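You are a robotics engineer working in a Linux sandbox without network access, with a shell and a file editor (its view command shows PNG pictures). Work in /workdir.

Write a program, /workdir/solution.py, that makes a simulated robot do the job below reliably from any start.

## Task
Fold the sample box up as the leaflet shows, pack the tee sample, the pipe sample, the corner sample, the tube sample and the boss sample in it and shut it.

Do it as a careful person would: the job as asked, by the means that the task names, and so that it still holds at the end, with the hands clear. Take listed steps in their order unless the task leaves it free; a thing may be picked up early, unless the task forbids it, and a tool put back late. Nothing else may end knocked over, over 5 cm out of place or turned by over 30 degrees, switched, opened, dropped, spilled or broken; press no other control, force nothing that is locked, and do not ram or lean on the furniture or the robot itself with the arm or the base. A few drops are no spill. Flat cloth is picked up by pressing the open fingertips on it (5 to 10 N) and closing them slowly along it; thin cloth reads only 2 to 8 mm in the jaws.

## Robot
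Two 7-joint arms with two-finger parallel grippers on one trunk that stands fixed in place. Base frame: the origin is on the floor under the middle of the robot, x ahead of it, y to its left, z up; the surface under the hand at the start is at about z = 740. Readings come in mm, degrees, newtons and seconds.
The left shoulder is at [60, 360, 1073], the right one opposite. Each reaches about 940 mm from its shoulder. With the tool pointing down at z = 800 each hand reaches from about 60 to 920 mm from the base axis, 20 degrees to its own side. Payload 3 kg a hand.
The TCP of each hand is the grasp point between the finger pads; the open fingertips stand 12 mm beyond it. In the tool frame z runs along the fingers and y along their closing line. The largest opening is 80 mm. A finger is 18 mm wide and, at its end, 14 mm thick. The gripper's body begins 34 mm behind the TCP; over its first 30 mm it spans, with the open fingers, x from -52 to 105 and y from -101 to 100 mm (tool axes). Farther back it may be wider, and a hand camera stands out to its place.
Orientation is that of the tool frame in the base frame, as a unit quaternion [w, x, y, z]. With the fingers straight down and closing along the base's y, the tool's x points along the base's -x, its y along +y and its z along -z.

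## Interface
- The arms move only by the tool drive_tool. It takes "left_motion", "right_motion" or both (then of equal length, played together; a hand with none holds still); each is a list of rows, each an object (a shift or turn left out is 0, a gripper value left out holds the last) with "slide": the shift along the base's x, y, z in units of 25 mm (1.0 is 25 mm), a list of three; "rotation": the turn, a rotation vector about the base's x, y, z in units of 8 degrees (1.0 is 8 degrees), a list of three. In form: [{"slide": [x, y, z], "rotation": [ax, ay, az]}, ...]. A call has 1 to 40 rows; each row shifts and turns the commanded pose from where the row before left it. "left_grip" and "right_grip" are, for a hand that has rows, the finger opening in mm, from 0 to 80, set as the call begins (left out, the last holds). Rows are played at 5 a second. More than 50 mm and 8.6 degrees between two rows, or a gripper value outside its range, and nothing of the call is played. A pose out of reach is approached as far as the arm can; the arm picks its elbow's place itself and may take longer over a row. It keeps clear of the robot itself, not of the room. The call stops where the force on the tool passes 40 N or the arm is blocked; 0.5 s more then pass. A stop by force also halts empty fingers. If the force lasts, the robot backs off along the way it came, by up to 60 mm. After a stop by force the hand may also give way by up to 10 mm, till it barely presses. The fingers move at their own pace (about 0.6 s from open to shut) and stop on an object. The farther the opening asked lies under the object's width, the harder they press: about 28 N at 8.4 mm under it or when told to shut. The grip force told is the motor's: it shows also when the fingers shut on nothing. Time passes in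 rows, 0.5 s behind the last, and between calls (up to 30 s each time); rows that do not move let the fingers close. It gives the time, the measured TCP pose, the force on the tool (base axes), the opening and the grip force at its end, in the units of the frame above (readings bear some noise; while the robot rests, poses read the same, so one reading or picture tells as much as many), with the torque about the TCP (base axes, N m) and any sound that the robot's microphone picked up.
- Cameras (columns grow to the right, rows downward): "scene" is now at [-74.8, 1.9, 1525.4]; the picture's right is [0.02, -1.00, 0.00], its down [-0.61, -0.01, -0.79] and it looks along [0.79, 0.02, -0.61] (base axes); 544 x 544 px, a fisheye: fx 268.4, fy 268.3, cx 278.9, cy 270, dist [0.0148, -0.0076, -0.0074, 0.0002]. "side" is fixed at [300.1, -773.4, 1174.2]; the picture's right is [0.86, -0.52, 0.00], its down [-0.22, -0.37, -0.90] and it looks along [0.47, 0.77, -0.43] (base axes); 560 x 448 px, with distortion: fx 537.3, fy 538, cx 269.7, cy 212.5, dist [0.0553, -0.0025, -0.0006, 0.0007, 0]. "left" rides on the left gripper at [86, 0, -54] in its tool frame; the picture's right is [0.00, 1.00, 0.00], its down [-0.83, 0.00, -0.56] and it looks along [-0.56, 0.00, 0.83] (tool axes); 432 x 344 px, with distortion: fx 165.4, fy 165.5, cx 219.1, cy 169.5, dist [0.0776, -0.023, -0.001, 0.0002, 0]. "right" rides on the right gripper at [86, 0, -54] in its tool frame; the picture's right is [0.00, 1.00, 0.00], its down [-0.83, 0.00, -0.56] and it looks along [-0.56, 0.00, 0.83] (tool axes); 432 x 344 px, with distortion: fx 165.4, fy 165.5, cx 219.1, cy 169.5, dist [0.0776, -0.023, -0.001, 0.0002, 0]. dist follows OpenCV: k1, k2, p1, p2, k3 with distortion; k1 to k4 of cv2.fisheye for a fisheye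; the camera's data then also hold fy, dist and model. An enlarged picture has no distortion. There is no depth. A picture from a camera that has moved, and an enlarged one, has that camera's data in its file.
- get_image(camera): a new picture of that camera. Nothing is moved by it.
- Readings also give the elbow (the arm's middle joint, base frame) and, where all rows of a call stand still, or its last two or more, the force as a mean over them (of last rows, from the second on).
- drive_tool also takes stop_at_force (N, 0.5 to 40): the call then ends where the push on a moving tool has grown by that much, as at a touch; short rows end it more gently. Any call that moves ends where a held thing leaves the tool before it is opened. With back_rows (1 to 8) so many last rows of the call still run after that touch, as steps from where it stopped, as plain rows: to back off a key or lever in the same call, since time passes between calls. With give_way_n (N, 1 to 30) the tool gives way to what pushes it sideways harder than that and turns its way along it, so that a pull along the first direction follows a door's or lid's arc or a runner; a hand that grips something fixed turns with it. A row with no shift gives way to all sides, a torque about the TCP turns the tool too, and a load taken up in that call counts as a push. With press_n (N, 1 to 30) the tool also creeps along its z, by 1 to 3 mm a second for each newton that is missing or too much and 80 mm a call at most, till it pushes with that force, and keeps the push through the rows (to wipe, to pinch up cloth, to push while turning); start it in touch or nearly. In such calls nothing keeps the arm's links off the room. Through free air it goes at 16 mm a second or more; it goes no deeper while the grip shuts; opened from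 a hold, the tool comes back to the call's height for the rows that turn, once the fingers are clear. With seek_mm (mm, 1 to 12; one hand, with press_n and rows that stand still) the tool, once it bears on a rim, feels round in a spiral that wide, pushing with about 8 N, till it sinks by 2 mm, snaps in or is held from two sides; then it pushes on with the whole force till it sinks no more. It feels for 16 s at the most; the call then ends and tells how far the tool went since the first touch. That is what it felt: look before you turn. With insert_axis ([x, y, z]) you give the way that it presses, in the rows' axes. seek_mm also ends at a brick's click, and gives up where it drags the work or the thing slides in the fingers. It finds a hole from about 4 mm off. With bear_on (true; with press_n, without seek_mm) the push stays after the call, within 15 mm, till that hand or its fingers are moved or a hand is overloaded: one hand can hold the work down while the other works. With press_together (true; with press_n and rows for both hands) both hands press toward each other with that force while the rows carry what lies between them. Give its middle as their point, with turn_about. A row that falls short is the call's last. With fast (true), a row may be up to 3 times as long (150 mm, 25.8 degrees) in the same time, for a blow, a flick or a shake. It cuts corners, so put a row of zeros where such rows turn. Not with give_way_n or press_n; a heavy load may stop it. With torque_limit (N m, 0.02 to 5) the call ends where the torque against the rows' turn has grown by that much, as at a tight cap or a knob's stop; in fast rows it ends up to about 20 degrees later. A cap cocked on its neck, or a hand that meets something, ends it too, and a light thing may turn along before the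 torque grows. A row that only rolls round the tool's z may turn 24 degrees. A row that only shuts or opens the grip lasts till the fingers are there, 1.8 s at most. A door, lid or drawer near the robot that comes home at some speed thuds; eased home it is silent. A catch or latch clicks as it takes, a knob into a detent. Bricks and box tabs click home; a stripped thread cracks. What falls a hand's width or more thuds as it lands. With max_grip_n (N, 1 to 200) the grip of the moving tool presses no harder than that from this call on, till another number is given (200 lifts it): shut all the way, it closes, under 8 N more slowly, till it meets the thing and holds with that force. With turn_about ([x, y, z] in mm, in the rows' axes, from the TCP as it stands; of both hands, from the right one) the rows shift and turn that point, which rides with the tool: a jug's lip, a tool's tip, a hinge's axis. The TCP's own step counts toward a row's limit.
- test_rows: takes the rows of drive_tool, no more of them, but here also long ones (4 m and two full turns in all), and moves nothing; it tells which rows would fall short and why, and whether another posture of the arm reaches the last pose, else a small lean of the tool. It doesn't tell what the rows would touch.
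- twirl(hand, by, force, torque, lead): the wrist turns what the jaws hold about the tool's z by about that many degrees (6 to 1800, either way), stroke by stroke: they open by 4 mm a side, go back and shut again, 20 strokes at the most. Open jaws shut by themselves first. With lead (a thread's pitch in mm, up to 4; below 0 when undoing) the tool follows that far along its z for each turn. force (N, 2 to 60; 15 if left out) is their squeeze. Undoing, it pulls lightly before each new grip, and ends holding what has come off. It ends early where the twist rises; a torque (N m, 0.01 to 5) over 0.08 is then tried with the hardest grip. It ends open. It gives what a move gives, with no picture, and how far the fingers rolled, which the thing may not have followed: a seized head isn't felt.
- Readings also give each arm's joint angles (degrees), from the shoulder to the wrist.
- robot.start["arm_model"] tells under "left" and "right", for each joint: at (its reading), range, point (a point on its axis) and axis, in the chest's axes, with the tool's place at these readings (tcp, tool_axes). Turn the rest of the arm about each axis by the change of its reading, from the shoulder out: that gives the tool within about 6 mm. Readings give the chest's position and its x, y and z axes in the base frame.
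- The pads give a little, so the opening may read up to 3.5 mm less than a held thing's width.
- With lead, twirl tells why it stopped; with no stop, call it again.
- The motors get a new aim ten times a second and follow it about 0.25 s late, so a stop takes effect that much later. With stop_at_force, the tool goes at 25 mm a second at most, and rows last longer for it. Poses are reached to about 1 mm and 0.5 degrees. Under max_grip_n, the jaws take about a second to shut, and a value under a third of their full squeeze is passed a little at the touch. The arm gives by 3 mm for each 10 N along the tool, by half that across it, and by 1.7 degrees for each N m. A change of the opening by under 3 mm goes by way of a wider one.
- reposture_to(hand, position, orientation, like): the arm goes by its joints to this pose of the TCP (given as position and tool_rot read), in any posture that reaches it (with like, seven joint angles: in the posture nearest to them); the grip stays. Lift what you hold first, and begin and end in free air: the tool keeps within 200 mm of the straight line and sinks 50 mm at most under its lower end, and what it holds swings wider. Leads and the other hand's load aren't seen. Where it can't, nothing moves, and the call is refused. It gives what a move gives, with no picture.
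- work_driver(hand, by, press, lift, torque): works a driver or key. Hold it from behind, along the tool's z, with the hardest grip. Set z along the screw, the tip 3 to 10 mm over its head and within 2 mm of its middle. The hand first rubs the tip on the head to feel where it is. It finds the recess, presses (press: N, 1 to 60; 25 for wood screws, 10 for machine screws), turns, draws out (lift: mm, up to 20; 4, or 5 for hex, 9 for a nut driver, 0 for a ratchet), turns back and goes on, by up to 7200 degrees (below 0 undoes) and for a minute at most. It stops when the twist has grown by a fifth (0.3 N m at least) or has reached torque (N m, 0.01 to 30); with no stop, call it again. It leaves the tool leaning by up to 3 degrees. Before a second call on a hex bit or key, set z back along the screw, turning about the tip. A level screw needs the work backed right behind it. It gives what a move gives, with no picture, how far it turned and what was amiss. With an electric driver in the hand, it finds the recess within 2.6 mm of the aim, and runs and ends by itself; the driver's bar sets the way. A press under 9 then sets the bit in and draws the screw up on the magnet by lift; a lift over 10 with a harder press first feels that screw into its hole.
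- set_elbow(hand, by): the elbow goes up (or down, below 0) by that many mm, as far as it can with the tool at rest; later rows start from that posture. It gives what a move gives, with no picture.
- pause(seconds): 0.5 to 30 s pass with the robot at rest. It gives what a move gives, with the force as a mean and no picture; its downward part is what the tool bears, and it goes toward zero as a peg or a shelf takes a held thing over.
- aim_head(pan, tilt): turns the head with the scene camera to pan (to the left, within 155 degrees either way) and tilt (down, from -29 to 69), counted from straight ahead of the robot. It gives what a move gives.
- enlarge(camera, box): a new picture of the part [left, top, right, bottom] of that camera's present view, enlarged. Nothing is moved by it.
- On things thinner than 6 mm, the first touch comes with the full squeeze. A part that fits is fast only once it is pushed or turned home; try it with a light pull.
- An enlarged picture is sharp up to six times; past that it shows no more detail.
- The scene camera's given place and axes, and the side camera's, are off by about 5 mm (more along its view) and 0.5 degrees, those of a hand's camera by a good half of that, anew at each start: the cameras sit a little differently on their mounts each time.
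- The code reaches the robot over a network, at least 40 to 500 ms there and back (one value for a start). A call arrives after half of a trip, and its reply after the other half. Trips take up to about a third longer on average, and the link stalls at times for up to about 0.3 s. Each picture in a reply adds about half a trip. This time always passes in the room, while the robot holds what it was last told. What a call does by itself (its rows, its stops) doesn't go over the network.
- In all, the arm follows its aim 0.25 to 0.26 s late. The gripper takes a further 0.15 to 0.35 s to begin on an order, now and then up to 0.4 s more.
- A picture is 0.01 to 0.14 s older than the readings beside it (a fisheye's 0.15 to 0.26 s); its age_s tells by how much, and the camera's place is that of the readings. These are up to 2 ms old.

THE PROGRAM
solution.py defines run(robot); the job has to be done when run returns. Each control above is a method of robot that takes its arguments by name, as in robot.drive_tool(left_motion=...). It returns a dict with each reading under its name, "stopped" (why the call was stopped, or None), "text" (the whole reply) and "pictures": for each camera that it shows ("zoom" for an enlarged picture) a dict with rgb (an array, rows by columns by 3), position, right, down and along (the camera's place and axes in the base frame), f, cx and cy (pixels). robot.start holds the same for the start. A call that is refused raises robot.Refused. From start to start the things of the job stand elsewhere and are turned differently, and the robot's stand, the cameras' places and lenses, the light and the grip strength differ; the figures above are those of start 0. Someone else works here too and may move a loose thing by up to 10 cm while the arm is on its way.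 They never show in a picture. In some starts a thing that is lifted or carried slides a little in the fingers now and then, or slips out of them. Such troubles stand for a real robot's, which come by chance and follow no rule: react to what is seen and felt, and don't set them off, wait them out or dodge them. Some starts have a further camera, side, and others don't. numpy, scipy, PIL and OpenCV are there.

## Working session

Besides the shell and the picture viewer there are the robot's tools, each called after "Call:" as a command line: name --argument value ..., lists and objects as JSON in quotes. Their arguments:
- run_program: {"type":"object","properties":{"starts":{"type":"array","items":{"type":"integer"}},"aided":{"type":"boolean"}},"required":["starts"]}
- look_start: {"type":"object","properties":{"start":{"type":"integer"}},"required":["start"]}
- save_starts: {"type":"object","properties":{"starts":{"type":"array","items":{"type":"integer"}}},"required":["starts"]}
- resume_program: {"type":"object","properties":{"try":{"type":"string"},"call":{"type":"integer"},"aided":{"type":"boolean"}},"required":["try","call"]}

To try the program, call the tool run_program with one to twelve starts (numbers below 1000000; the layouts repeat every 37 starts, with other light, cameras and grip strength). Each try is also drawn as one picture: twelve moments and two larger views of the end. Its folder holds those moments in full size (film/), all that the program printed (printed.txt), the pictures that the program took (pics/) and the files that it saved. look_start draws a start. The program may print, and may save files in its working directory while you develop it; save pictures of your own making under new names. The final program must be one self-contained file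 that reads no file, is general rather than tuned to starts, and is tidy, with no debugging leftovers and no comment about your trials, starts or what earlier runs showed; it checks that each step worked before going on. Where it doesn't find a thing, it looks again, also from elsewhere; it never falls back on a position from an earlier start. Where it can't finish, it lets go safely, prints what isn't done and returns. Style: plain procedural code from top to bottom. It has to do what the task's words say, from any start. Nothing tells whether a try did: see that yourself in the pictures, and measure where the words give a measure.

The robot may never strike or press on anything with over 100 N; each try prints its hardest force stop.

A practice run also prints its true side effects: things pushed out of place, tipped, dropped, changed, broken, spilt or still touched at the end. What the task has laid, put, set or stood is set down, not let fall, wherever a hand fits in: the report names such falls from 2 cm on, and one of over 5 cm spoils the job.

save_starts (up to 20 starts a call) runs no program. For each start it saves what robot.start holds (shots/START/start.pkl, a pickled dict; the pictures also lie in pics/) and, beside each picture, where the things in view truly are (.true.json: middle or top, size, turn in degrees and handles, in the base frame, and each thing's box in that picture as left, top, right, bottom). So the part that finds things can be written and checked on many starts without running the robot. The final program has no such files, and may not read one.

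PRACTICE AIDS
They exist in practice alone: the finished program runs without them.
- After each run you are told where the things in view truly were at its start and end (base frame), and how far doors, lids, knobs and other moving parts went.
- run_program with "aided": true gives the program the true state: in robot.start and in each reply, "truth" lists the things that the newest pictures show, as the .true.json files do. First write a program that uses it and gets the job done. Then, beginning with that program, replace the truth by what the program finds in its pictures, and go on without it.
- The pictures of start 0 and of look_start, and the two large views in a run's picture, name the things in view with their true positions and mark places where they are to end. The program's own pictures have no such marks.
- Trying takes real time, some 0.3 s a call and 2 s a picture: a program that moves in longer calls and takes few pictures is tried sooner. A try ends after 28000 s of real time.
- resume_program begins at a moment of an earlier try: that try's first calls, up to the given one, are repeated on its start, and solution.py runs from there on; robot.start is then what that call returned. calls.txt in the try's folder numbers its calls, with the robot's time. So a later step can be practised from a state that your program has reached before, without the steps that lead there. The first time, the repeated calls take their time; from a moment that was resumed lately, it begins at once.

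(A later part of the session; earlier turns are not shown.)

Call:
run_program --starts '[135,136,137,138,139,140,141,142,143,144,145,146]' --aided false

```text
start 135: the program ran to its end; ended at 1255 s after 590 calls; force stops 0; side effects: none; picture: runs/083_start135/film.png
truly, at the start (base frame, mm): sample box middle [630.0, -190.0, 741.0], turned -147.0 degrees; tee sample middle [619.0, 171.0, 755.0], turned -29.0 degrees; sample box inside top [631.0, -191.0, 743.0], turned -147.0 degrees; pipe sample middle [501.0, 83.0, 755.0], turned -132.0 degrees; corner sample middle [841.0, 168.0, 755.0], turned -85.0 degrees; tube sample middle [710.0, 77.0, 755.0], turned 8.0 degrees; boss sample middle [658.0, 259.0, 754.0], turned -31.0 degrees; sample box right front ear middle [473.0, -162.0, 741.0], turned to -0.0 degrees (shut 90.0, open 0.0); sample box front wall middle [572.0, -99.0, 741.0], turned to -0.0 degrees (shut 90.0, open 0.0); sample box wall top middle [556.0, -75.0, 741.0], turned to -0.0 degrees (shut 90.0, open 0.0); sample box inner wall middle [541.0, -51.0, 741.0], turned to -0.0 degrees (shut 90.0, open 0.0); sample box right side middle [531.0, -253.0, 741.0], turned to 0.0 degrees (shut 90.0, open 0.0); sample box left front ear middle [670.0, -36.0, 741.0], turned to -0.0 degrees (shut 90.0, open 0.0); sample box right back ear middle [589.0, -343.0, 741.0], turned to 0.0 degrees (shut 90.0, open 0.0); sample box left side middle [729.0, -127.0, 741.0], turned to 0.0 degrees (shut 90.0, open 0.0); sample box back wall middle [688.0, -280.0, 741.0], turned to -0.0 degrees (shut 90.0, open 0.0)
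truly, at the end (base frame, mm): sample box middle [557.0, 21.0, 741.0], turned -179.0 degrees; tee sample middle [505.0, 50.0, 758.0], turned -89.0 degrees; sample box inside top [557.0, 19.0, 743.0], turned -179.0 degrees; pipe sample middle [587.0, -9.0, 758.0], turned -157.0 degrees; corner sample middle [593.0, 52.0, 758.0], turned -90.0 degrees; tube sample middle [525.0, -10.0, 758.0], turned 91.0 degrees; boss sample middle [551.0, 52.0, 757.0], turned 1.0 degrees
truly, parts that move: sample box right front ear turns from 90 (shut) to 0 (open) degrees: -0 at the start, -17 to 155.3 on the way, 89.6 at the end; sample box front wall turns from 90 (shut) to 0 (open) degrees: -0 at the start, -0.1 to 90.9 on the way, 89.5 at the end; sample box wall top turns from 90 (shut) to 0 (open) degrees: -0 at the start, -0.2 to 97.7 on the way, 80.5 at the end; sample box inner wall turns from 90 (shut) to 0 (open) degrees: -0 at the start, -0 to 110.7 on the way, 98.6 at the end; sample box right side turns from 90 (shut) to 0 (open) degrees: 0 at the start, 0 to 142.3 on the way, 89.2 at the end; sample box left front ear turns from 90 (shut) to 0 (open) degrees: -0 at the start, -17.3 to 155.3 on the way, 89.6 at the end; sample box right back ear turns from 90 (shut) to 0 (open) degrees: 0 at the start, -17 to 155.1 on the way, 89.4 at the end; sample box left side turns from 90 (shut) to 0 (open) degrees: 0 at the start, 0 to 142.5 on the way, 90.2 at the end
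making room: stopped in row 9 (left hand): the held thing left the tool; the commanded pose is now the measured one
packing the samples: stopped in row 12 (left hand): the held thing left the tool; the commanded pose is now the measured one
packing the samples: stopped in row 10 (left hand): the held thing left the tool; the commanded pose is now the measured one
packing the samples: the left jaws read 0.0 mm
The box is folded, packed and shut.

start 136: the program ran to its end; ended at 1217 s after 516 calls; force stops 0; side effects: none; picture: runs/083_start136/film.png
truly, at the start (base frame, mm): sample box middle [675.0, -276.0, 741.0], turned -152.0 degrees; tee sample middle [648.0, 286.0, 755.0], turned 78.0 degrees; sample box inside top [675.0, -277.0, 743.0], turned -152.0 degrees; pipe sample middle [799.0, 213.0, 755.0], turned 17.0 degrees; corner sample middle [872.0, 31.0, 755.0], turned 156.0 degrees; tube sample middle [599.0, -2.0, 755.0], turned 128.0 degrees; boss sample middle [726.0, 242.0, 754.0], turned 88.0 degrees; sample box right front ear middle [521.0, -235.0, 741.0], turned to -0.0 degrees (shut 90.0, open 0.0); sample box right side middle [571.0, -330.0, 741.0], turned to 0.0 degrees (shut 90.0, open 0.0); sample box front wall middle [625.0, -181.0, 741.0], turned to -0.0 degrees (shut 90.0, open 0.0); sample box wall top middle [611.0, -155.0, 741.0], turned to -0.0 degrees (shut 90.0, open 0.0); sample box inner wall middle [598.0, -130.0, 741.0], turned to -0.0 degrees (shut 90.0, open 0.0); sample box right back ear middle [621.0, -425.0, 741.0], turned to 0.0 degrees (shut 90.0, open 0.0); sample box back wall middle [724.0, -371.0, 741.0], turned to -0.0 degrees (shut 90.0, open 0.0); sample box left front ear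 middle [728.0, -126.0, 741.0], turned to -0.0 degrees (shut 90.0, open 0.0); sample box left side middle [778.0, -222.0, 741.0], turned to 0.0 degrees (shut 90.0, open 0.0)
truly, at the end (base frame, mm): sample box middle [605.0, 20.0, 741.0], turned -179.0 degrees; tee sample middle [553.0, 51.0, 758.0], turned 91.0 degrees; sample box inside top [605.0, 18.0, 743.0], turned -179.0 degrees; pipe sample middle [637.0, -12.0, 758.0], turned 31.0 degrees; corner sample middle [670.0, 52.0, 758.0], turned 91.0 degrees; tube sample middle [574.0, -9.0, 758.0], turned 90.0 degrees; boss sample middle [601.0, 49.0, 757.0], turned 91.0 degrees
truly, parts that move: sample box right front ear turns from 90 (shut) to 0 (open) degrees: -0 at the start, -12.2 to 153.3 on the way, 89.6 at the end; sample box right side turns from 90 (shut) to 0 (open) degrees: 0 at the start, 0 to 140.5 on the way, 89.1 at the end; sample box front wall turns from 90 (shut) to 0 (open) degrees: -0 at the start, -1.6 to 90.8 on the way, 89.5 at the end; sample box wall top turns from 90 (shut) to 0 (open) degrees: -0 at the start, -0 to 96.8 on the way, 79.8 at the end; sample box inner wall turns from 90 (shut) to 0 (open) degrees: -0 at the start, -0 to 109.7 on the way, 99.2 at the end; sample box right back ear turns from 90 (shut) to 0 (open) degrees: 0 at the start, -12.2 to 155 on the way, 89.5 at the end; sample box back wall turns from 90 (shut) to 0 (open) degrees: -0 at the start, -0.6 to 90.5 on the way, 87.4 at the end; sample box left front ear turns from 90 (shut) to 0 (open) degrees: -0 at the start, -16.6 to 154.6 on the way, 89.6 at the end
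The box is folded, packed and shut.

start 137: the program ran to its end; ended at 1310 s after 527 calls; force stops 0; side effects: none; picture: runs/083_start137/film.png
truly, at the start (base frame, mm): sample box middle [644.0, -242.0, 741.0], turned -159.0 degrees; tee sample middle [399.0, 79.0, 755.0], turned 74.0 degrees; sample box inside top [645.0, -244.0, 743.0], turned -159.0 degrees; pipe sample middle [522.0, 0.0, 755.0], turned 111.0 degrees; corner sample middle [558.0, 133.0, 755.0], turned -50.0 degrees; tube sample middle [406.0, -49.0, 755.0], turned -28.0 degrees; boss sample middle [653.0, -4.0, 754.0], turned 111.0 degrees; sample box right side middle [535.0, -284.0, 741.0], turned to 0.0 degrees (shut 90.0, open 0.0); sample box right back ear middle [573.0, -384.0, 741.0], turned to 0.0 degrees (shut 90.0, open 0.0); sample box right front ear middle [496.0, -184.0, 741.0], turned to -0.0 degrees (shut 90.0, open 0.0); sample box back wall middle [682.0, -342.0, 741.0], turned to -0.0 degrees (shut 90.0, open 0.0); sample box inner wall middle [585.0, -89.0, 741.0], turned to -0.0 degrees (shut 90.0, open 0.0); sample box left front ear middle [715.0, -100.0, 741.0], turned to -0.0 degrees (shut 90.0, open 0.0); sample box front wall middle [606.0, -142.0, 741.0], turned to -0.0 degrees (shut 90.0, open 0.0); sample box right lid wing middle [620.0, -479.0, 741.0], turned to 0.0 degrees (shut 90.0, open 0.0); sample box wall top middle [595.0, -115.0, 741.0], turned to -0.0 degrees (shut 90.0, open 0.0)
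truly, at the end (base frame, mm): sample box middle [454.0, 18.0, 741.0], turned -180.0 degrees; tee sample middle [404.0, 48.0, 758.0], turned 91.0 degrees; pipe sample middle [485.0, -14.0, 758.0], turned 150.0 degrees; corner sample middle [491.0, 45.0, 758.0], turned -90.0 degrees; tube sample middle [422.0, -15.0, 758.0], turned 90.0 degrees; boss sample middle [450.0, 47.0, 757.0], turned 180.0 degrees
truly, parts that move: sample box right side turns from 90 (shut) to 0 (open) degrees: 0 at the start, 0 to 142 on the way, 89.3 at the end; sample box right back ear turns from 90 (shut) to 0 (open) degrees: 0 at the start, -16.1 to 153.5 on the way, 89.4 at the end; sample box right front ear turns from 90 (shut) to 0 (open) degrees: -0 at the start, -16.2 to 154.7 on the way, 89.6 at the end; sample box back wall turns from 90 (shut) to 0 (open) degrees: -0 at the start, -0.5 to 90.5 on the way, 87.7 at the end; sample box inner wall turns from 90 (shut) to 0 (open) degrees: -0 at the start, -0 to 109.2 on the way, 98.1 at the end; sample box left front ear turns from 90 (shut) to 0 (open) degrees: -0 at the start, -19.4 to 155.2 on the way, 89.6 at the end; sample box front wall turns from 90 (shut) to 0 (open) degrees: -0 at the start, -1.9 to 90.6 on the way, 89.5 at the end; sample box right lid wing turns from 90 (shut) to 0 (open) degrees: 0 at the start, 0 to 162.2 on the way, 94 at the end
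The box is folded, packed and shut.

start 138: the program ran to its end; ended at 1415 s after 549 calls; force stops 0; side effects: none; picture: runs/083_start138/film.png
truly, at the start (base frame, mm): sample box middle [655.0, -172.0, 741.0], turned -2.0 degrees; tee sample middle [825.0, 211.0, 755.0], turned -133.0 degrees; sample box inside top [655.0, -170.0, 743.0], turned -2.0 degrees; pipe sample middle [540.0, 134.0, 755.0], turned 10.0 degrees; corner sample middle [893.0, 155.0, 755.0], turned -179.0 degrees; tube sample middle [566.0, 206.0, 755.0], turned -105.0 degrees; boss sample middle [671.0, 202.0, 754.0], turned 173.0 degrees; sample box left back ear middle [542.0, -61.0, 741.0], turned to 0.0 degrees (shut 90.0, open 0.0); sample box left side middle [538.0, -167.0, 741.0], turned to 0.0 degrees (shut 90.0, open 0.0); sample box lid flap middle [666.0, 135.0, 741.0], turned to 0.0 degrees (shut 90.0, open 0.0); sample box left lid wing middle [556.0, 45.0, 741.0], turned to 0.0 degrees (shut 90.0, open 0.0); sample box back wall middle [659.0, -64.0, 741.0], turned to -0.0 degrees (shut 90.0, open 0.0); sample box left front ear middle [534.0, -275.0, 741.0], turned to -0.0 degrees (shut 90.0, open 0.0); sample box lid middle [662.0, 38.0, 741.0], turned to 0.0 degrees (shut 90.0, open 0.0); sample box front wall middle [651.0, -279.0, 741.0], turned to -0.0 degrees (shut 90.0, open 0.0); sample box wall top middle [650.0, -308.0, 741.0], turned to -0.0 degrees (shut 90.0, open 0.0)
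truly, at the end (base frame, mm): sample box middle [605.0, 20.0, 741.0], turned -180.0 degrees; tee sample middle [555.0, 51.0, 758.0], turned -89.0 degrees; sample box inside top [605.0, 19.0, 743.0], turned -180.0 degrees; pipe sample middle [637.0, -7.0, 758.0], turned -30.0 degrees; corner sample middle [643.0, 51.0, 758.0], turned -90.0 degrees; tube sample middle [575.0, -9.0, 758.0], turned -90.0 degrees; boss sample middle [601.0, 50.0, 757.0], turned -177.0 degrees
truly, parts that move: sample box left back ear turns from 90 (shut) to 0 (open) degrees: 0 at the start, -14.6 to 155.1 on the way, 89.5 at the end; sample box left side turns from 90 (shut) to 0 (open) degrees: 0 at the start, 0 to 141.6 on the way, 90.4 at the end; sample box lid flap turns from 90 (shut) to 0 (open) degrees: 0 at the start, 0 to 102.1 on the way, 87.1 at the end; sample box left lid wing turns from 90 (shut) to 0 (open) degrees: 0 at the start, 0 to 164 on the way, 89.9 at the end; sample box back wall turns from 90 (shut) to 0 (open) degrees: -0 at the start, -0.5 to 90.5 on the way, 87.5 at the end; sample box left front ear turns from 90 (shut) to 0 (open) degrees: -0 at the start, -14.6 to 155.8 on the way, 89.6 at the end; sample box lid turns from 90 (shut) to 0 (open) degrees: 0 at the start, -1.4 to 92.6 on the way, 92.6 at the end; sample box front wall turns from 90 (shut) to 0 (open) degrees: -0 at the start, -0 to 90.8 on the way, 89.5 at the end
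making room: stopped in row 5 (left hand): the held thing left the tool; the commanded pose is now the measured one
The box is folded, packed and shut.

start 139: the program ran to its end; ended at 1142 s after 492 calls; force stops 1, the hardest at 40 N; side effects: none; picture: runs/083_start139/film.png
truly, at the start (base frame, mm): sample box middle [553.0, -264.0, 741.0], turned 169.0 degrees; tee sample middle [478.0, -8.0, 755.0], turned -99.0 degrees; sample box inside top [553.0, -266.0, 743.0], turned 169.0 degrees; pipe sample middle [628.0, 151.0, 755.0], turned -122.0 degrees; corner sample middle [523.0, 150.0, 755.0], turned 105.0 degrees; tube sample middle [692.0, 196.0, 755.0], turned -103.0 degrees; boss sample middle [561.0, 34.0, 754.0], turned -50.0 degrees; sample box back wall middle [533.0, -370.0, 741.0], turned to -0.0 degrees (shut 90.0, open 0.0); sample box right side middle [438.0, -242.0, 741.0], turned to 0.0 degrees (shut 90.0, open 0.0); sample box left side middle [668.0, -287.0, 741.0], turned to 0.0 degrees (shut 90.0, open 0.0); sample box right back ear middle [418.0, -347.0, 741.0], turned to 0.0 degrees (shut 90.0, open 0.0); sample box front wall middle [574.0, -159.0, 741.0], turned to -0.0 degrees (shut 90.0, open 0.0); sample box left back ear middle [648.0, -391.0, 741.0], turned to 0.0 degrees (shut 90.0, open 0.0); sample box wall top middle [579.0, -131.0, 741.0], turned to -0.0 degrees (shut 90.0, open 0.0); sample box lid middle [513.0, -470.0, 741.0], turned to 0.0 degrees (shut 90.0, open 0.0); sample box right front ear middle [459.0, -136.0, 741.0], turned to -0.0 degrees (shut 90.0, open 0.0)
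truly, at the end (base frame, mm): sample box middle [450.0, 20.0, 741.0], turned -180.0 degrees; tee sample middle [398.0, 50.0, 758.0], turned -90.0 degrees; sample box inside top [450.0, 19.0, 743.0], turned -180.0 degrees; pipe sample middle [480.0, -9.0, 758.0], turned -31.0 degrees; corner sample middle [513.0, 54.0, 758.0], turned 91.0 degrees; tube sample middle [418.0, -9.0, 758.0], turned -90.0 degrees; boss sample middle [444.0, 51.0, 757.0], turned 1.0 degrees
truly, parts that move: sample box back wall turns from 90 (shut) to 0 (open) degrees: -0 at the start, -0.1 to 90.5 on the way, 87.5 at the end; sample box right side turns from 90 (shut) to 0 (open) degrees: 0 at the start, 0 to 142.2 on the way, 89.3 at the end; sample box left side turns from 90 (shut) to 0 (open) degrees: 0 at the start, 0 to 144.1 on the way, 90.2 at the end; sample box right back ear turns from 90 (shut) to 0 (open) degrees: 0 at the start, -16.6 to 155.8 on the way, 89.6 at the end; sample box front wall turns from 90 (shut) to 0 (open) degrees: -0 at the start, -1.5 to 90.8 on the way, 89.5 at the end; sample box left back ear turns from 90 (shut) to 0 (open) degrees: 0 at the start, -21.7 to 154.7 on the way, 89.5 at the end; sample box wall top turns from 90 (shut) to 0 (open) degrees: -0 at the start, -0.2 to 96.5 on the way, 80.2 at the end; sample box lid turns from 90 (shut) to 0 (open) degrees: 0 at the start, -3.5 to 92.5 on the way, 92.5 at the end
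The box is folded, packed and shut.

start 140: the program ran to its end; ended at 1286 s after 562 calls; force stops 0; side effects: none; picture: runs/083_start140/film.png
truly, at the start (base frame, mm): sample box middle [620.0, -215.0, 741.0], turned 171.0 degrees; tee sample middle [785.0, 103.0, 755.0], turned -44.0 degrees; sample box inside top [619.0, -217.0, 743.0], turned 171.0 degrees; pipe sample middle [651.0, 98.0, 755.0], turned 74.0 degrees; corner sample middle [717.0, 198.0, 755.0], turned 1.0 degrees; tube sample middle [496.0, 219.0, 755.0], turned 68.0 degrees; boss sample middle [483.0, 128.0, 754.0], turned 120.0 degrees; sample box right side middle [504.0, -196.0, 741.0], turned to 0.0 degrees (shut 90.0, open 0.0); sample box right back ear middle [487.0, -301.0, 741.0], turned to 0.0 degrees (shut 90.0, open 0.0); sample box back wall middle [602.0, -321.0, 741.0], turned to -0.0 degrees (shut 90.0, open 0.0); sample box right front ear middle [522.0, -90.0, 741.0], turned to -0.0 degrees (shut 90.0, open 0.0); sample box front wall middle [637.0, -109.0, 741.0], turned to -0.0 degrees (shut 90.0, open 0.0); sample box wall top middle [642.0, -81.0, 741.0], turned to -0.0 degrees (shut 90.0, open 0.0); sample box left side middle [735.0, -234.0, 741.0], turned to 0.0 degrees (shut 90.0, open 0.0); sample box inner wall middle [647.0, -53.0, 741.0], turned to -0.0 degrees (shut 90.0, open 0.0); sample box left back ear middle [717.0, -339.0, 741.0], turned to 0.0 degrees (shut 90.0, open 0.0)
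truly, at the end (base frame, mm): sample box middle [505.0, 19.0, 741.0], turned -179.0 degrees; tee sample middle [455.0, 52.0, 758.0], turned -89.0 degrees; sample box inside top [505.0, 18.0, 743.0], turned -179.0 degrees; pipe sample middle [537.0, -15.0, 758.0], turned 137.0 degrees; corner sample middle [569.0, 47.0, 758.0], turned 91.0 degrees; tube sample middle [476.0, -13.0, 758.0], turned 90.0 degrees; boss sample middle [500.0, 46.0, 757.0], turned -180.0 degrees
truly, parts that move: sample box right side turns from 90 (shut) to 0 (open) degrees: 0 at the start, 0 to 142.6 on the way, 89.2 at the end; sample box right back ear turns from 90 (shut) to 0 (open) degrees: 0 at the start, -17.6 to 154.1 on the way, 89.4 at the end; sample box back wall turns from 90 (shut) to 0 (open) degrees: -0 at the start, -0.3 to 90.5 on the way, 87.5 at the end; sample box right front ear turns from 90 (shut) to 0 (open) degrees: -0 at the start, -17.7 to 154.5 on the way, 89.6 at the end; sample box front wall turns from 90 (shut) to 0 (open) degrees: -0 at the start, -0.1 to 90.9 on the way, 89.5 at the end; sample box wall top turns from 90 (shut) to 0 (open) degrees: -0 at the start, -0.2 to 96.7 on the way, 80.7 at the end; sample box left side turns from 90 (shut) to 0 (open) degrees: 0 at the start, 0 to 142.7 on the way, 90.1 at the end; sample box inner wall turns from 90 (shut) to 0 (open) degrees: -0 at the start, -0 to 108.7 on the way, 98.4 at the end
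making room: stopped in row 5 (left hand): the held thing left the tool; the commanded pose is now the measured one
making room: stopped in row 8 (left hand): the held thing left the tool; the commanded pose is now the measured one
making room: the left jaws read 0.0 mm
packing the samples: stopped in row 1 (left hand): the held thing left the tool; the commanded pose is now the measured one
The box is folded, packed and shut.

start 141: the program ran to its end; ended at 1124 s after 505 calls; force stops 0; side effects: none; picture: runs/083_start141/film.png
truly, at the start (base frame, mm): sample box middle [667.0, -138.0, 741.0], turned -171.0 degrees; tee sample middle [481.0, 235.0, 755.0], turned -8.0 degrees; sample box inside top [668.0, -140.0, 743.0], turned -171.0 degrees; pipe sample middle [683.0, 124.0, 755.0], turned 80.0 degrees; corner sample middle [427.0, 132.0, 755.0], turned -16.0 degrees; tube sample middle [561.0, 144.0, 755.0], turned -178.0 degrees; boss sample middle [455.0, 66.0, 754.0], turned -43.0 degrees; sample box right side middle [552.0, -157.0, 741.0], turned to 0.0 degrees (shut 90.0, open 0.0); sample box right back ear middle [569.0, -262.0, 741.0], turned to 0.0 degrees (shut 90.0, open 0.0); sample box right front ear middle [534.0, -51.0, 741.0], turned to -0.0 degrees (shut 90.0, open 0.0); sample box back wall middle [685.0, -244.0, 741.0], turned to -0.0 degrees (shut 90.0, open 0.0); sample box front wall middle [650.0, -32.0, 741.0], turned to -0.0 degrees (shut 90.0, open 0.0); sample box wall top middle [645.0, -4.0, 741.0], turned to -0.0 degrees (shut 90.0, open 0.0); sample box right lid wing middle [597.0, -365.0, 741.0], turned to 0.0 degrees (shut 90.0, open 0.0); sample box inner wall middle [641.0, 24.0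, 741.0], turned to -0.0 degrees (shut 90.0, open 0.0); sample box lid middle [701.0, -344.0, 741.0], turned to 0.0 degrees (shut 90.0, open 0.0)
truly, at the end (base frame, mm): sample box middle [456.0, 22.0, 741.0], turned -180.0 degrees; tee sample middle [403.0, 47.0, 758.0], turned 90.0 degrees; pipe sample middle [486.0, -12.0, 758.0], turned 143.0 degrees; corner sample middle [520.0, 48.0, 758.0], turned 90.0 degrees; tube sample middle [425.0, -15.0, 758.0], turned -90.0 degrees; boss sample middle [451.0, 46.0, 757.0], turned 0.0 degrees
truly, parts that move: sample box right side turns from 90 (shut) to 0 (open) degrees: 0 at the start, 0 to 142.9 on the way, 89.4 at the end; sample box right back ear turns from 90 (shut) to 0 (open) degrees: 0 at the start, -18.4 to 155.2 on the way, 89.5 at the end; sample box right front ear turns from 90 (shut) to 0 (open) degrees: -0 at the start, -18.4 to 155.2 on the way, 89.6 at the end; sample box back wall turns from 90 (shut) to 0 (open) degrees: -0 at the start, -1.2 to 90.5 on the way, 87.6 at the end; sample box front wall turns from 90 (shut) to 0 (open) degrees: -0 at the start, -1.4 to 90.6 on the way, 89.5 at the end; sample box wall top turns from 90 (shut) to 0 (open) degrees: -0 at the start, -0.1 to 97.8 on the way, 80.6 at the end; sample box right lid wing turns from 90 (shut) to 0 (open) degrees: 0 at the start, 0 to 158 on the way, 90.9 at the end; sample box inner wall turns from 90 (shut) to 0 (open) degrees: -0 at the start, -0 to 108.9 on the way, 98.5 at the end
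The box is folded, packed and shut.

start 142: the program ran to its end; ended at 1241 s after 544 calls; force stops 0; side effects: none; picture: runs/083_start142/film.png
truly, at the start (base frame, mm): sample box middle [551.0, -154.0, 741.0], turned -173.0 degrees; tee sample middle [531.0, 254.0, 755.0], turned -161.0 degrees; sample box inside top [551.0, -156.0, 743.0], turned -173.0 degrees; pipe sample middle [486.0, 131.0, 755.0], turned -175.0 degrees; corner sample middle [684.0, 352.0, 755.0], turned -11.0 degrees; tube sample middle [766.0, 140.0, 755.0], turned 100.0 degrees; boss sample middle [660.0, 138.0, 754.0], turned 119.0 degrees; sample box left side middle [667.0, -140.0, 741.0], turned to 0.0 degrees (shut 90.0, open 0.0); sample box left front ear middle [654.0, -33.0, 741.0], turned to -0.0 degrees (shut 90.0, open 0.0); sample box left back ear middle [680.0, -246.0, 741.0], turned to 0.0 degrees (shut 90.0, open 0.0); sample box front wall middle [537.0, -48.0, 741.0], turned to -0.0 degrees (shut 90.0, open 0.0); sample box back wall middle [564.0, -261.0, 741.0], turned to -0.0 degrees (shut 90.0, open 0.0); sample box wall top middle [534.0, -19.0, 741.0], turned to -0.0 degrees (shut 90.0, open 0.0); sample box inner wall middle [530.0, 9.0, 741.0], turned to -0.0 degrees (shut 90.0, open 0.0); sample box right side middle [434.0, -169.0, 741.0], turned to 0.0 degrees (shut 90.0, open 0.0); sample box left lid wing middle [683.0, -352.0, 741.0], turned to 0.0 degrees (shut 90.0, open 0.0)
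truly, at the end (base frame, mm): sample box middle [504.0, 21.0, 741.0], turned -180.0 degrees; tee sample middle [451.0, 49.0, 758.0], turned -89.0 degrees; sample box inside top [504.0, 20.0, 743.0], turned -180.0 degrees; pipe sample middle [533.0, -10.0, 758.0], turned -129.0 degrees; corner sample middle [539.0, 52.0, 758.0], turned -90.0 degrees; tube sample middle [473.0, -8.0, 758.0], turned 90.0 degrees; boss sample middle [499.0, 50.0, 757.0], turned 180.0 degrees
truly, parts that move: sample box left side turns from 90 (shut) to 0 (open) degrees: 0 at the start, 0 to 143.4 on the way, 90.1 at the end; sample box left front ear turns from 90 (shut) to 0 (open) degrees: -0 at the start, -20 to 155 on the way, 89.6 at the end; sample box left back ear turns from 90 (shut) to 0 (open) degrees: 0 at the start, -19.9 to 154.5 on the way, 89.5 at the end; sample box front wall turns from 90 (shut) to 0 (open) degrees: -0 at the start, -0.1 to 90.9 on the way, 89.5 at the end; sample box back wall turns from 90 (shut) to 0 (open) degrees: -0 at the start, -0.2 to 90.5 on the way, 88 at the end; sample box wall top turns from 90 (shut) to 0 (open) degrees: -0 at the start, -0.2 to 96.9 on the way, 82.5 at the end; sample box inner wall turns from 90 (shut) to 0 (open) degrees: -0 at the start, -0 to 105.1 on the way, 96.6 at the end; sample box right side turns from 90 (shut) to 0 (open) degrees: 0 at the start, 0 to 142.7 on the way, 89.5 at the end
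making room: stopped in row 1 (left hand): the held thing left the tool; the commanded pose is now the measured one
packing the samples: stopped in row 1 (left hand): the held thing left the tool; the commanded pose is now the measured one
packing the samples: stopped in row 8 (left hand): the held thing left the tool; the commanded pose is now the measured one
The box is folded, packed and shut.

start 143: the program ran to its end; ended at 1135 s after 467 calls; force stops 0; side effects: none; picture: runs/083_start143/film.png
truly, at the start (base frame, mm): sample box middle [544.0, -64.0, 741.0], turned -162.0 degrees; tee sample middle [604.0, 287.0, 755.0], turned 51.0 degrees; sample box inside top [544.0, -66.0, 743.0], turned -162.0 degrees; pipe sample middle [519.0, 273.0, 755.0], turned -40.0 degrees; corner sample middle [717.0, 174.0, 755.0], turned -58.0 degrees; tube sample middle [704.0, 262.0, 755.0], turned 3.0 degrees; boss sample middle [795.0, 296.0, 754.0], turned 162.0 degrees; sample box right side middle [433.0, -101.0, 741.0], turned to 0.0 degrees (shut 90.0, open 0.0); sample box front wall middle [510.0, 38.0, 741.0], turned to -0.0 degrees (shut 90.0, open 0.0); sample box right front ear middle [399.0, 1.0, 741.0], turned to -0.0 degrees (shut 90.0, open 0.0); sample box wall top middle [501.0, 65.0, 741.0], turned to -0.0 degrees (shut 90.0, open 0.0); sample box inner wall middle [492.0, 92.0, 741.0], turned to -0.0 degrees (shut 90.0, open 0.0); sample box back wall middle [578.0, -166.0, 741.0], turned to -0.0 degrees (shut 90.0, open 0.0); sample box right back ear middle [467.0, -202.0, 741.0], turned to 0.0 degrees (shut 90.0, open 0.0); sample box left side middle [655.0, -27.0, 741.0], turned to 0.0 degrees (shut 90.0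, open 0.0); sample box left front ear middle [621.0, 75.0, 741.0], turned to -0.0 degrees (shut 90.0, open 0.0)
truly, at the end (base frame, mm): sample box middle [504.0, 20.0, 741.0], turned -179.0 degrees; tee sample middle [452.0, 48.0, 758.0], turned 90.0 degrees; sample box inside top [504.0, 19.0, 743.0], turned -179.0 degrees; pipe sample middle [535.0, -9.0, 758.0], turned -32.0 degrees; corner sample middle [539.0, 48.0, 758.0], turned -89.0 degrees; tube sample middle [472.0, -10.0, 758.0], turned 90.0 degrees; boss sample middle [499.0, 50.0, 757.0], turned -179.0 degrees
truly, parts that move: sample box right side turns from 90 (shut) to 0 (open) degrees: 0 at the start, 0 to 142.6 on the way, 89.4 at the end; sample box front wall turns from 90 (shut) to 0 (open) degrees: -0 at the start, -1.1 to 90.7 on the way, 89.5 at the end; sample box right front ear turns from 90 (shut) to 0 (open) degrees: -0 at the start, -17.7 to 154.1 on the way, 89.6 at the end; sample box wall top turns from 90 (shut) to 0 (open) degrees: -0 at the start, -0.1 to 97.1 on the way, 81 at the end; sample box inner wall turns from 90 (shut) to 0 (open) degrees: -0 at the start, -0 to 109.3 on the way, 98.1 at the end; sample box back wall turns from 90 (shut) to 0 (open) degrees: -0 at the start, -0.8 to 90.5 on the way, 87.6 at the end; sample box right back ear turns from 90 (shut) to 0 (open) degrees: 0 at the start, -17.7 to 155.2 on the way, 89.6 at the end; sample box left side turns from 90 (shut) to 0 (open) degrees: 0 at the start, 0 to 142.2 on the way, 90.2 at the end
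packing the samples: stopped in row 9 (left hand): the held thing left the tool; the commanded pose is now the measured one
The box is folded, packed and shut.

start 144: the program ran to its end; ended at 1081 s after 465 calls; force stops 0; side effects: none; picture: runs/083_start144/film.png
truly, at the start (base frame, mm): sample box middle [671.0, -163.0, 741.0], turned 148.0 degrees; tee sample middle [666.0, 214.0, 755.0], turned 119.0 degrees; sample box inside top [670.0, -165.0, 743.0], turned 148.0 degrees; pipe sample middle [497.0, 138.0, 755.0], turned 124.0 degrees; corner sample middle [618.0, 317.0, 755.0], turned 125.0 degrees; tube sample middle [743.0, 85.0, 755.0], turned -95.0 degrees; boss sample middle [532.0, 296.0, 754.0], turned -53.0 degrees; sample box right side middle [572.0, -101.0, 741.0], turned to 0.0 degrees (shut 90.0, open 0.0); sample box front wall middle [728.0, -72.0, 741.0], turned to -0.0 degrees (shut 90.0, open 0.0); sample box back wall middle [614.0, -254.0, 741.0], turned to -0.0 degrees (shut 90.0, open 0.0); sample box right front ear middle [629.0, -10.0, 741.0], turned to -0.0 degrees (shut 90.0, open 0.0); sample box wall top middle [743.0, -48.0, 741.0], turned to -0.0 degrees (shut 90.0, open 0.0); sample box right back ear middle [516.0, -192.0, 741.0], turned to 0.0 degrees (shut 90.0, open 0.0); sample box left side middle [771.0, -225.0, 741.0], turned to 0.0 degrees (shut 90.0, open 0.0); sample box inner wall middle [758.0, -24.0, 741.0], turned to -0.0 degrees (shut 90.0, open 0.0); sample box left front ear middle [827.0, -134.0, 741.0], turned to -0.0 degrees (shut 90.0, open 0.0)
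truly, at the end (base frame, mm): sample box middle [504.0, 24.0, 741.0], turned -179.0 degrees; tee sample middle [451.0, 56.0, 758.0], turned 91.0 degrees; sample box inside top [504.0, 22.0, 743.0], turned -179.0 degrees; pipe sample middle [535.0, -5.0, 758.0], turned -155.0 degrees; corner sample middle [569.0, 57.0, 758.0], turned 91.0 degrees; tube sample middle [473.0, -6.0, 758.0], turned -89.0 degrees; boss sample middle [499.0, 56.0, 757.0], turned 1.0 degrees
truly, parts that move: sample box right side turns from 90 (shut) to 0 (open) degrees: 0 at the start, 0 to 143.3 on the way, 89.2 at the end; sample box front wall turns from 90 (shut) to 0 (open) degrees: -0 at the start, -0.8 to 90.8 on the way, 89.5 at the end; sample box back wall turns from 90 (shut) to 0 (open) degrees: -0 at the start, -1.9 to 90.5 on the way, 87.6 at the end; sample box right front ear turns from 90 (shut) to 0 (open) degrees: -0 at the start, -19.7 to 154.9 on the way, 89.6 at the end; sample box wall top turns from 90 (shut) to 0 (open) degrees: -0 at the start, -0.1 to 96.7 on the way, 81 at the end; sample box right back ear turns from 90 (shut) to 0 (open) degrees: 0 at the start, -19.6 to 155.1 on the way, 89.4 at the end; sample box left side turns from 90 (shut) to 0 (open) degrees: 0 at the start, 0 to 142.7 on the way, 90 at the end; sample box inner wall turns from 90 (shut) to 0 (open) degrees: -0 at the start, -0 to 109 on the way, 98.1 at the end
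The box is folded, packed and shut.

start 145: the program ran to its end; ended at 1286 s after 535 calls; force stops 0; side effects: none; picture: runs/083_start145/film.png
truly, at the start (base frame, mm): sample box middle [615.0, -236.0, 741.0], turned 178.0 degrees; tee sample middle [630.0, 87.0, 755.0], turned -17.0 degrees; sample box inside top [615.0, -237.0, 743.0], turned 178.0 degrees; pipe sample middle [477.0, 121.0, 755.0], turned -44.0 degrees; corner sample middle [580.0, 154.0, 755.0], turned 150.0 degrees; tube sample middle [774.0, 32.0, 755.0], turned 178.0 degrees; boss sample middle [676.0, 0.0, 754.0], turned -27.0 degrees; sample box back wall middle [611.0, -343.0, 741.0], turned to -0.0 degrees (shut 90.0, open 0.0); sample box left side middle [732.0, -240.0, 741.0], turned to 0.0 degrees (shut 90.0, open 0.0); sample box left back ear middle [728.0, -347.0, 741.0], turned to 0.0 degrees (shut 90.0, open 0.0); sample box right side middle [498.0, -231.0, 741.0], turned to 0.0 degrees (shut 90.0, open 0.0); sample box front wall middle [619.0, -128.0, 741.0], turned to -0.0 degrees (shut 90.0, open 0.0); sample box right back ear middle [494.0, -338.0, 741.0], turned to 0.0 degrees (shut 90.0, open 0.0); sample box wall top middle [620.0, -100.0, 741.0], turned to -0.0 degrees (shut 90.0, open 0.0); sample box left front ear middle [736.0, -133.0, 741.0], turned to -0.0 degrees (shut 90.0, open 0.0); sample box lid middle [607.0, -445.0, 741.0], turned to 0.0 degrees (shut 90.0, open 0.0)
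truly, at the end (base frame, mm): sample box middle [505.0, 20.0, 741.0], turned -180.0 degrees; tee sample middle [453.0, 53.0, 758.0], turned 90.0 degrees; sample box inside top [505.0, 18.0, 743.0], turned -180.0 degrees; pipe sample middle [535.0, -11.0, 758.0], turned 75.0 degrees; corner sample middle [569.0, 50.0, 758.0], turned 91.0 degrees; tube sample middle [471.0, -15.0, 758.0], turned -90.0 degrees; boss sample middle [499.0, 52.0, 757.0], turned 0.0 degrees
truly, parts that move: sample box back wall turns from 90 (shut) to 0 (open) degrees: -0 at the start, -1.2 to 90.5 on the way, 87.6 at the end; sample box left side turns from 90 (shut) to 0 (open) degrees: 0 at the start, 0 to 142.8 on the way, 90 at the end; sample box left back ear turns from 90 (shut) to 0 (open) degrees: 0 at the start, -18.1 to 155.1 on the way, 89.5 at the end; sample box right side turns from 90 (shut) to 0 (open) degrees: 0 at the start, 0 to 143.1 on the way, 89.3 at the end; sample box front wall turns from 90 (shut) to 0 (open) degrees: -0 at the start, -0 to 90.8 on the way, 89.5 at the end; sample box right back ear turns from 90 (shut) to 0 (open) degrees: 0 at the start, -19 to 154.4 on the way, 89.6 at the end; sample box wall top turns from 90 (shut) to 0 (open) degrees: -0 at the start, -0.2 to 97.3 on the way, 81.3 at the end; sample box left front ear turns from 90 (shut) to 0 (open) degrees: -0 at the start, -18.2 to 154.4 on the way, 89.6 at the end
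The box is folded, packed and shut.

start 146: the program ran to its end; ended at 1309 s after 520 calls; force stops 0; side effects: none; picture: runs/083_start146/film.png
truly, at the start (base frame, mm): sample box middle [640.0, -252.0, 741.0], turned 179.0 degrees; tee sample middle [597.0, 84.0, 755.0], turned 54.0 degrees; sample box inside top [640.0, -253.0, 743.0], turned 179.0 degrees; pipe sample middle [726.0, 21.0, 755.0], turned -91.0 degrees; corner sample middle [466.0, 25.0, 755.0], turned 150.0 degrees; tube sample middle [599.0, 235.0, 755.0], turned 170.0 degrees; boss sample middle [751.0, 101.0, 754.0], turned -171.0 degrees; sample box right side middle [522.0, -250.0, 741.0], turned to 0.0 degrees (shut 90.0, open 0.0); sample box right back ear middle [521.0, -357.0, 741.0], turned to 0.0 degrees (shut 90.0, open 0.0); sample box right front ear middle [524.0, -142.0, 741.0], turned to -0.0 degrees (shut 90.0, open 0.0); sample box back wall middle [638.0, -359.0, 741.0], turned to -0.0 degrees (shut 90.0, open 0.0); sample box front wall middle [641.0, -144.0, 741.0], turned to -0.0 degrees (shut 90.0, open 0.0); sample box right lid wing middle [530.0, -463.0, 741.0], turned to 0.0 degrees (shut 90.0, open 0.0); sample box wall top middle [642.0, -115.0, 741.0], turned to -0.0 degrees (shut 90.0, open 0.0); sample box inner wall middle [642.0, -87.0, 741.0], turned to -0.0 degrees (shut 90.0, open 0.0); sample box lid middle [637.0, -461.0, 741.0], turned to 0.0 degrees (shut 90.0, open 0.0)
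truly, at the end (base frame, mm): sample box middle [505.0, 15.0, 741.0], turned -180.0 degrees; tee sample middle [451.0, 41.0, 758.0], turned 90.0 degrees; sample box inside top [505.0, 13.0, 743.0], turned -180.0 degrees; pipe sample middle [534.0, -18.0, 758.0], turned -137.0 degrees; corner sample middle [540.0, 42.0, 758.0], turned -90.0 degrees; tube sample middle [473.0, -17.0, 758.0], turned -90.0 degrees; boss sample middle [499.0, 41.0, 757.0], turned -180.0 degrees
truly, parts that move: sample box right side turns from 90 (shut) to 0 (open) degrees: 0 at the start, 0 to 140.5 on the way, 89.2 at the end; sample box right back ear turns from 90 (shut) to 0 (open) degrees: 0 at the start, -12.2 to 155.3 on the way, 89.6 at the end; sample box right front ear turns from 90 (shut) to 0 (open) degrees: -0 at the start, -12.3 to 154.3 on the way, 89.6 at the end; sample box back wall turns from 90 (shut) to 0 (open) degrees: -0 at the start, -0.3 to 90.5 on the way, 87.5 at the end; sample box front wall turns from 90 (shut) to 0 (open) degrees: -0 at the start, -1 to 90.8 on the way, 89.5 at the end; sample box right lid wing turns from 90 (shut) to 0 (open) degrees: 0 at the start, 0 to 161.6 on the way, 93.3 at the end; sample box wall top turns from 90 (shut) to 0 (open) degrees: -0 at the start, -0.1 to 97.6 on the way, 80.1 at the end; sample box inner wall turns from 90 (shut) to 0 (open) degrees: -0 at the start, -0 to 110.1 on the way, 99 at the end
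packing the samples: stopped in row 12 (left hand): the held thing left the tool; the commanded pose is now the measured one
The box is folded, packed and shut.
```

```bash
cd /workdir && cp solution.py old/solution_083.py && cat ends.py && python3 ends.py 083 && ls runs/083_start139 runs/083_start139/film
```

```text
import glob,sys
from PIL import Image,ImageDraw
runs=sorted(sum([glob.glob(f'runs/{r}_start*') for r in sys.argv[1:]],[])); w,h=330,300; cols=6
W=Image.new('RGB',(cols*w,h*((len(runs)+cols-1)//cols)))
for i,r in enumerate(runs):
    im=Image.open(sorted(glob.glob(r+'/pics/*_zoom.png'))[-1]).convert('RGB')
    im=im.crop((0,im.height//3,im.width*3//5,im.height*7//8)); k=min(w/im.width,h/im.height)
    im=im.resize((int(im.width*k),int(im.height*k)),Image.LANCZOS).point(lambda v:255*(v/255)**.75)
    ImageDraw.Draw(im).text((3,3),r[5:],fill=(255,255,0)); W.paste(im,(i%cols*w,i//cols*h))
W.save('pics/s.png')
runs/083_start139:
calls.txt
film
film.png
pics
printed.txt
solution.py

runs/083_start139/film:
00_0s.png
01_42s.png
02_82s.png
03_120s.png
04_193s.png
05_317s.png
06_444s.png
07_583s.png
08_721s.png
09_848s.png
10_1017s.png
11_1142s.png
```

View /workdir/runs/083_start135/film.png

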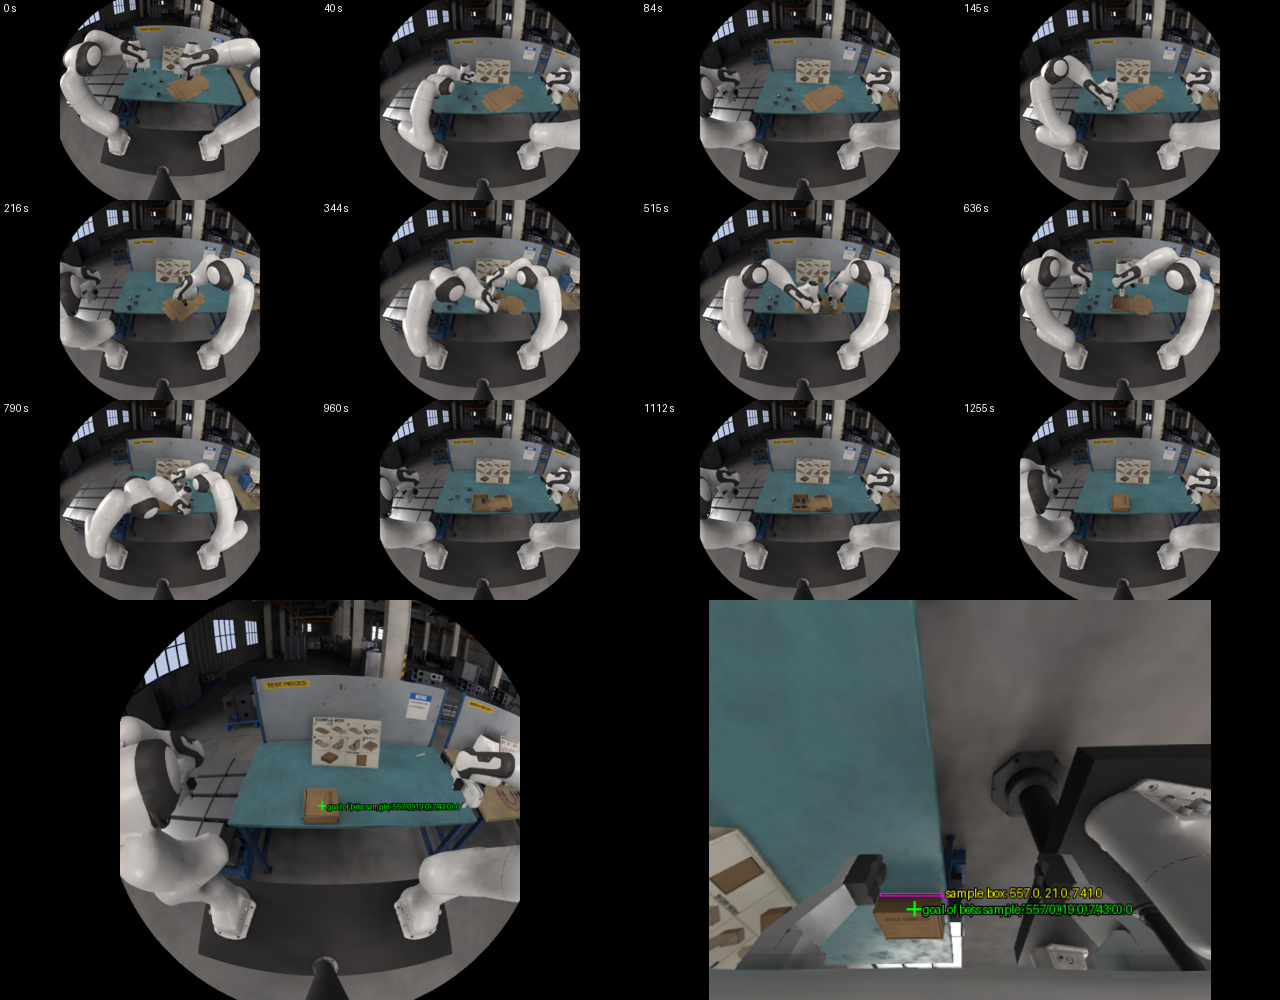

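View /workdir/pics/s.png

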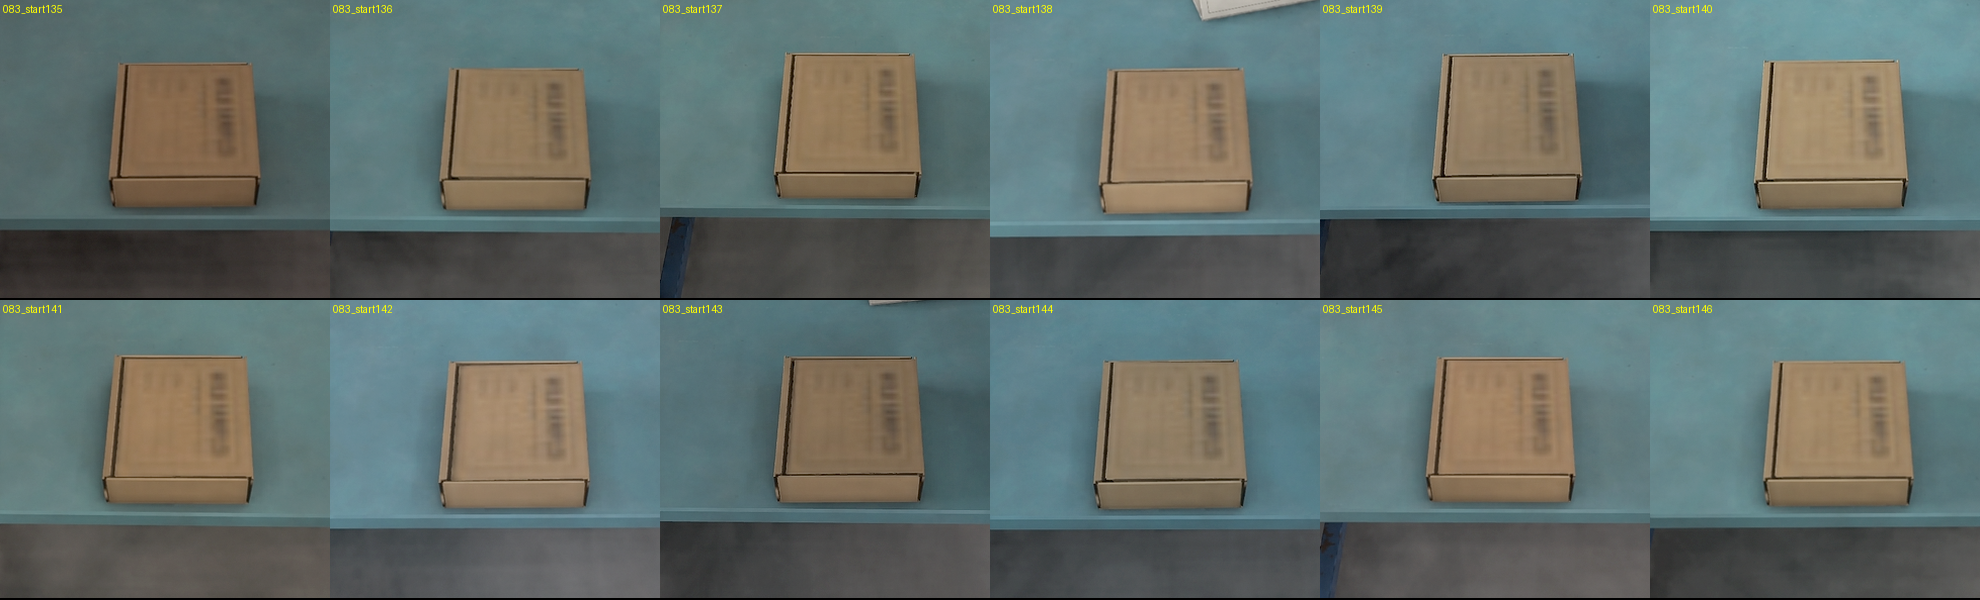

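```bash
cd /workdir && grep -n -i "stop\|force" runs/083_start139/calls.txt | grep -v stop_at_force | head; head -5 runs/083_start139/calls.txt; for r in runs/083_*; do echo "== $r"; cat $r/printed.txt; done
```

```text
1 1.4 s aim_head
2 6.3 s drive_tool
3 6.4 s get_image
4 9.8 s drive_tool
5 10.0 s get_image
== runs/083_start135
making room: stopped in row 9 (left hand): the held thing left the tool; the commanded pose is now the measured one
packing the samples: stopped in row 12 (left hand): the held thing left the tool; the commanded pose is now the measured one
packing the samples: stopped in row 10 (left hand): the held thing left the tool; the commanded pose is now the measured one
packing the samples: the left jaws read 0.0 mm
The box is folded, packed and shut.
== runs/083_start136
The box is folded, packed and shut.
== runs/083_start137
The box is folded, packed and shut.
== runs/083_start138
making room: stopped in row 5 (left hand): the held thing left the tool; the commanded pose is now the measured one
The box is folded, packed and shut.
== runs/083_start139
The box is folded, packed and shut.
== runs/083_start140
making room: stopped in row 5 (left hand): the held thing left the tool; the commanded pose is now the measured one
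making room: stopped in row 8 (left hand): the held thing left the tool; the commanded pose is now the measured one
making room: the left jaws read 0.0 mm
packing the samples: stopped in row 1 (left hand): the held thing left the tool; the commanded pose is now the measured one
The box is folded, packed and shut.
== runs/083_start141
The box is folded, packed and shut.
== runs/083_start142
making room: stopped in row 1 (left hand): the held thing left the tool; the commanded pose is now the measured one
packing the samples: stopped in row 1 (left hand): the held thing left the tool; the commanded pose is now the measured one
packing the samples: stopped in row 8 (left hand): the held thing left the tool; the commanded pose is now the measured one
The box is folded, packed and shut.
== runs/083_start143
packing the samples: stopped in row 9 (left hand): the held thing left the tool; the commanded pose is now the measured one
The box is folded, packed and shut.
== runs/083_start144
The box is folded, packed and shut.
== runs/083_start145
The box is folded, packed and shut.
== runs/083_start146
packing the samples: stopped in row 12 (left hand): the held thing left the tool; the commanded pose is now the measured one
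The box is folded, packed and shut.
```

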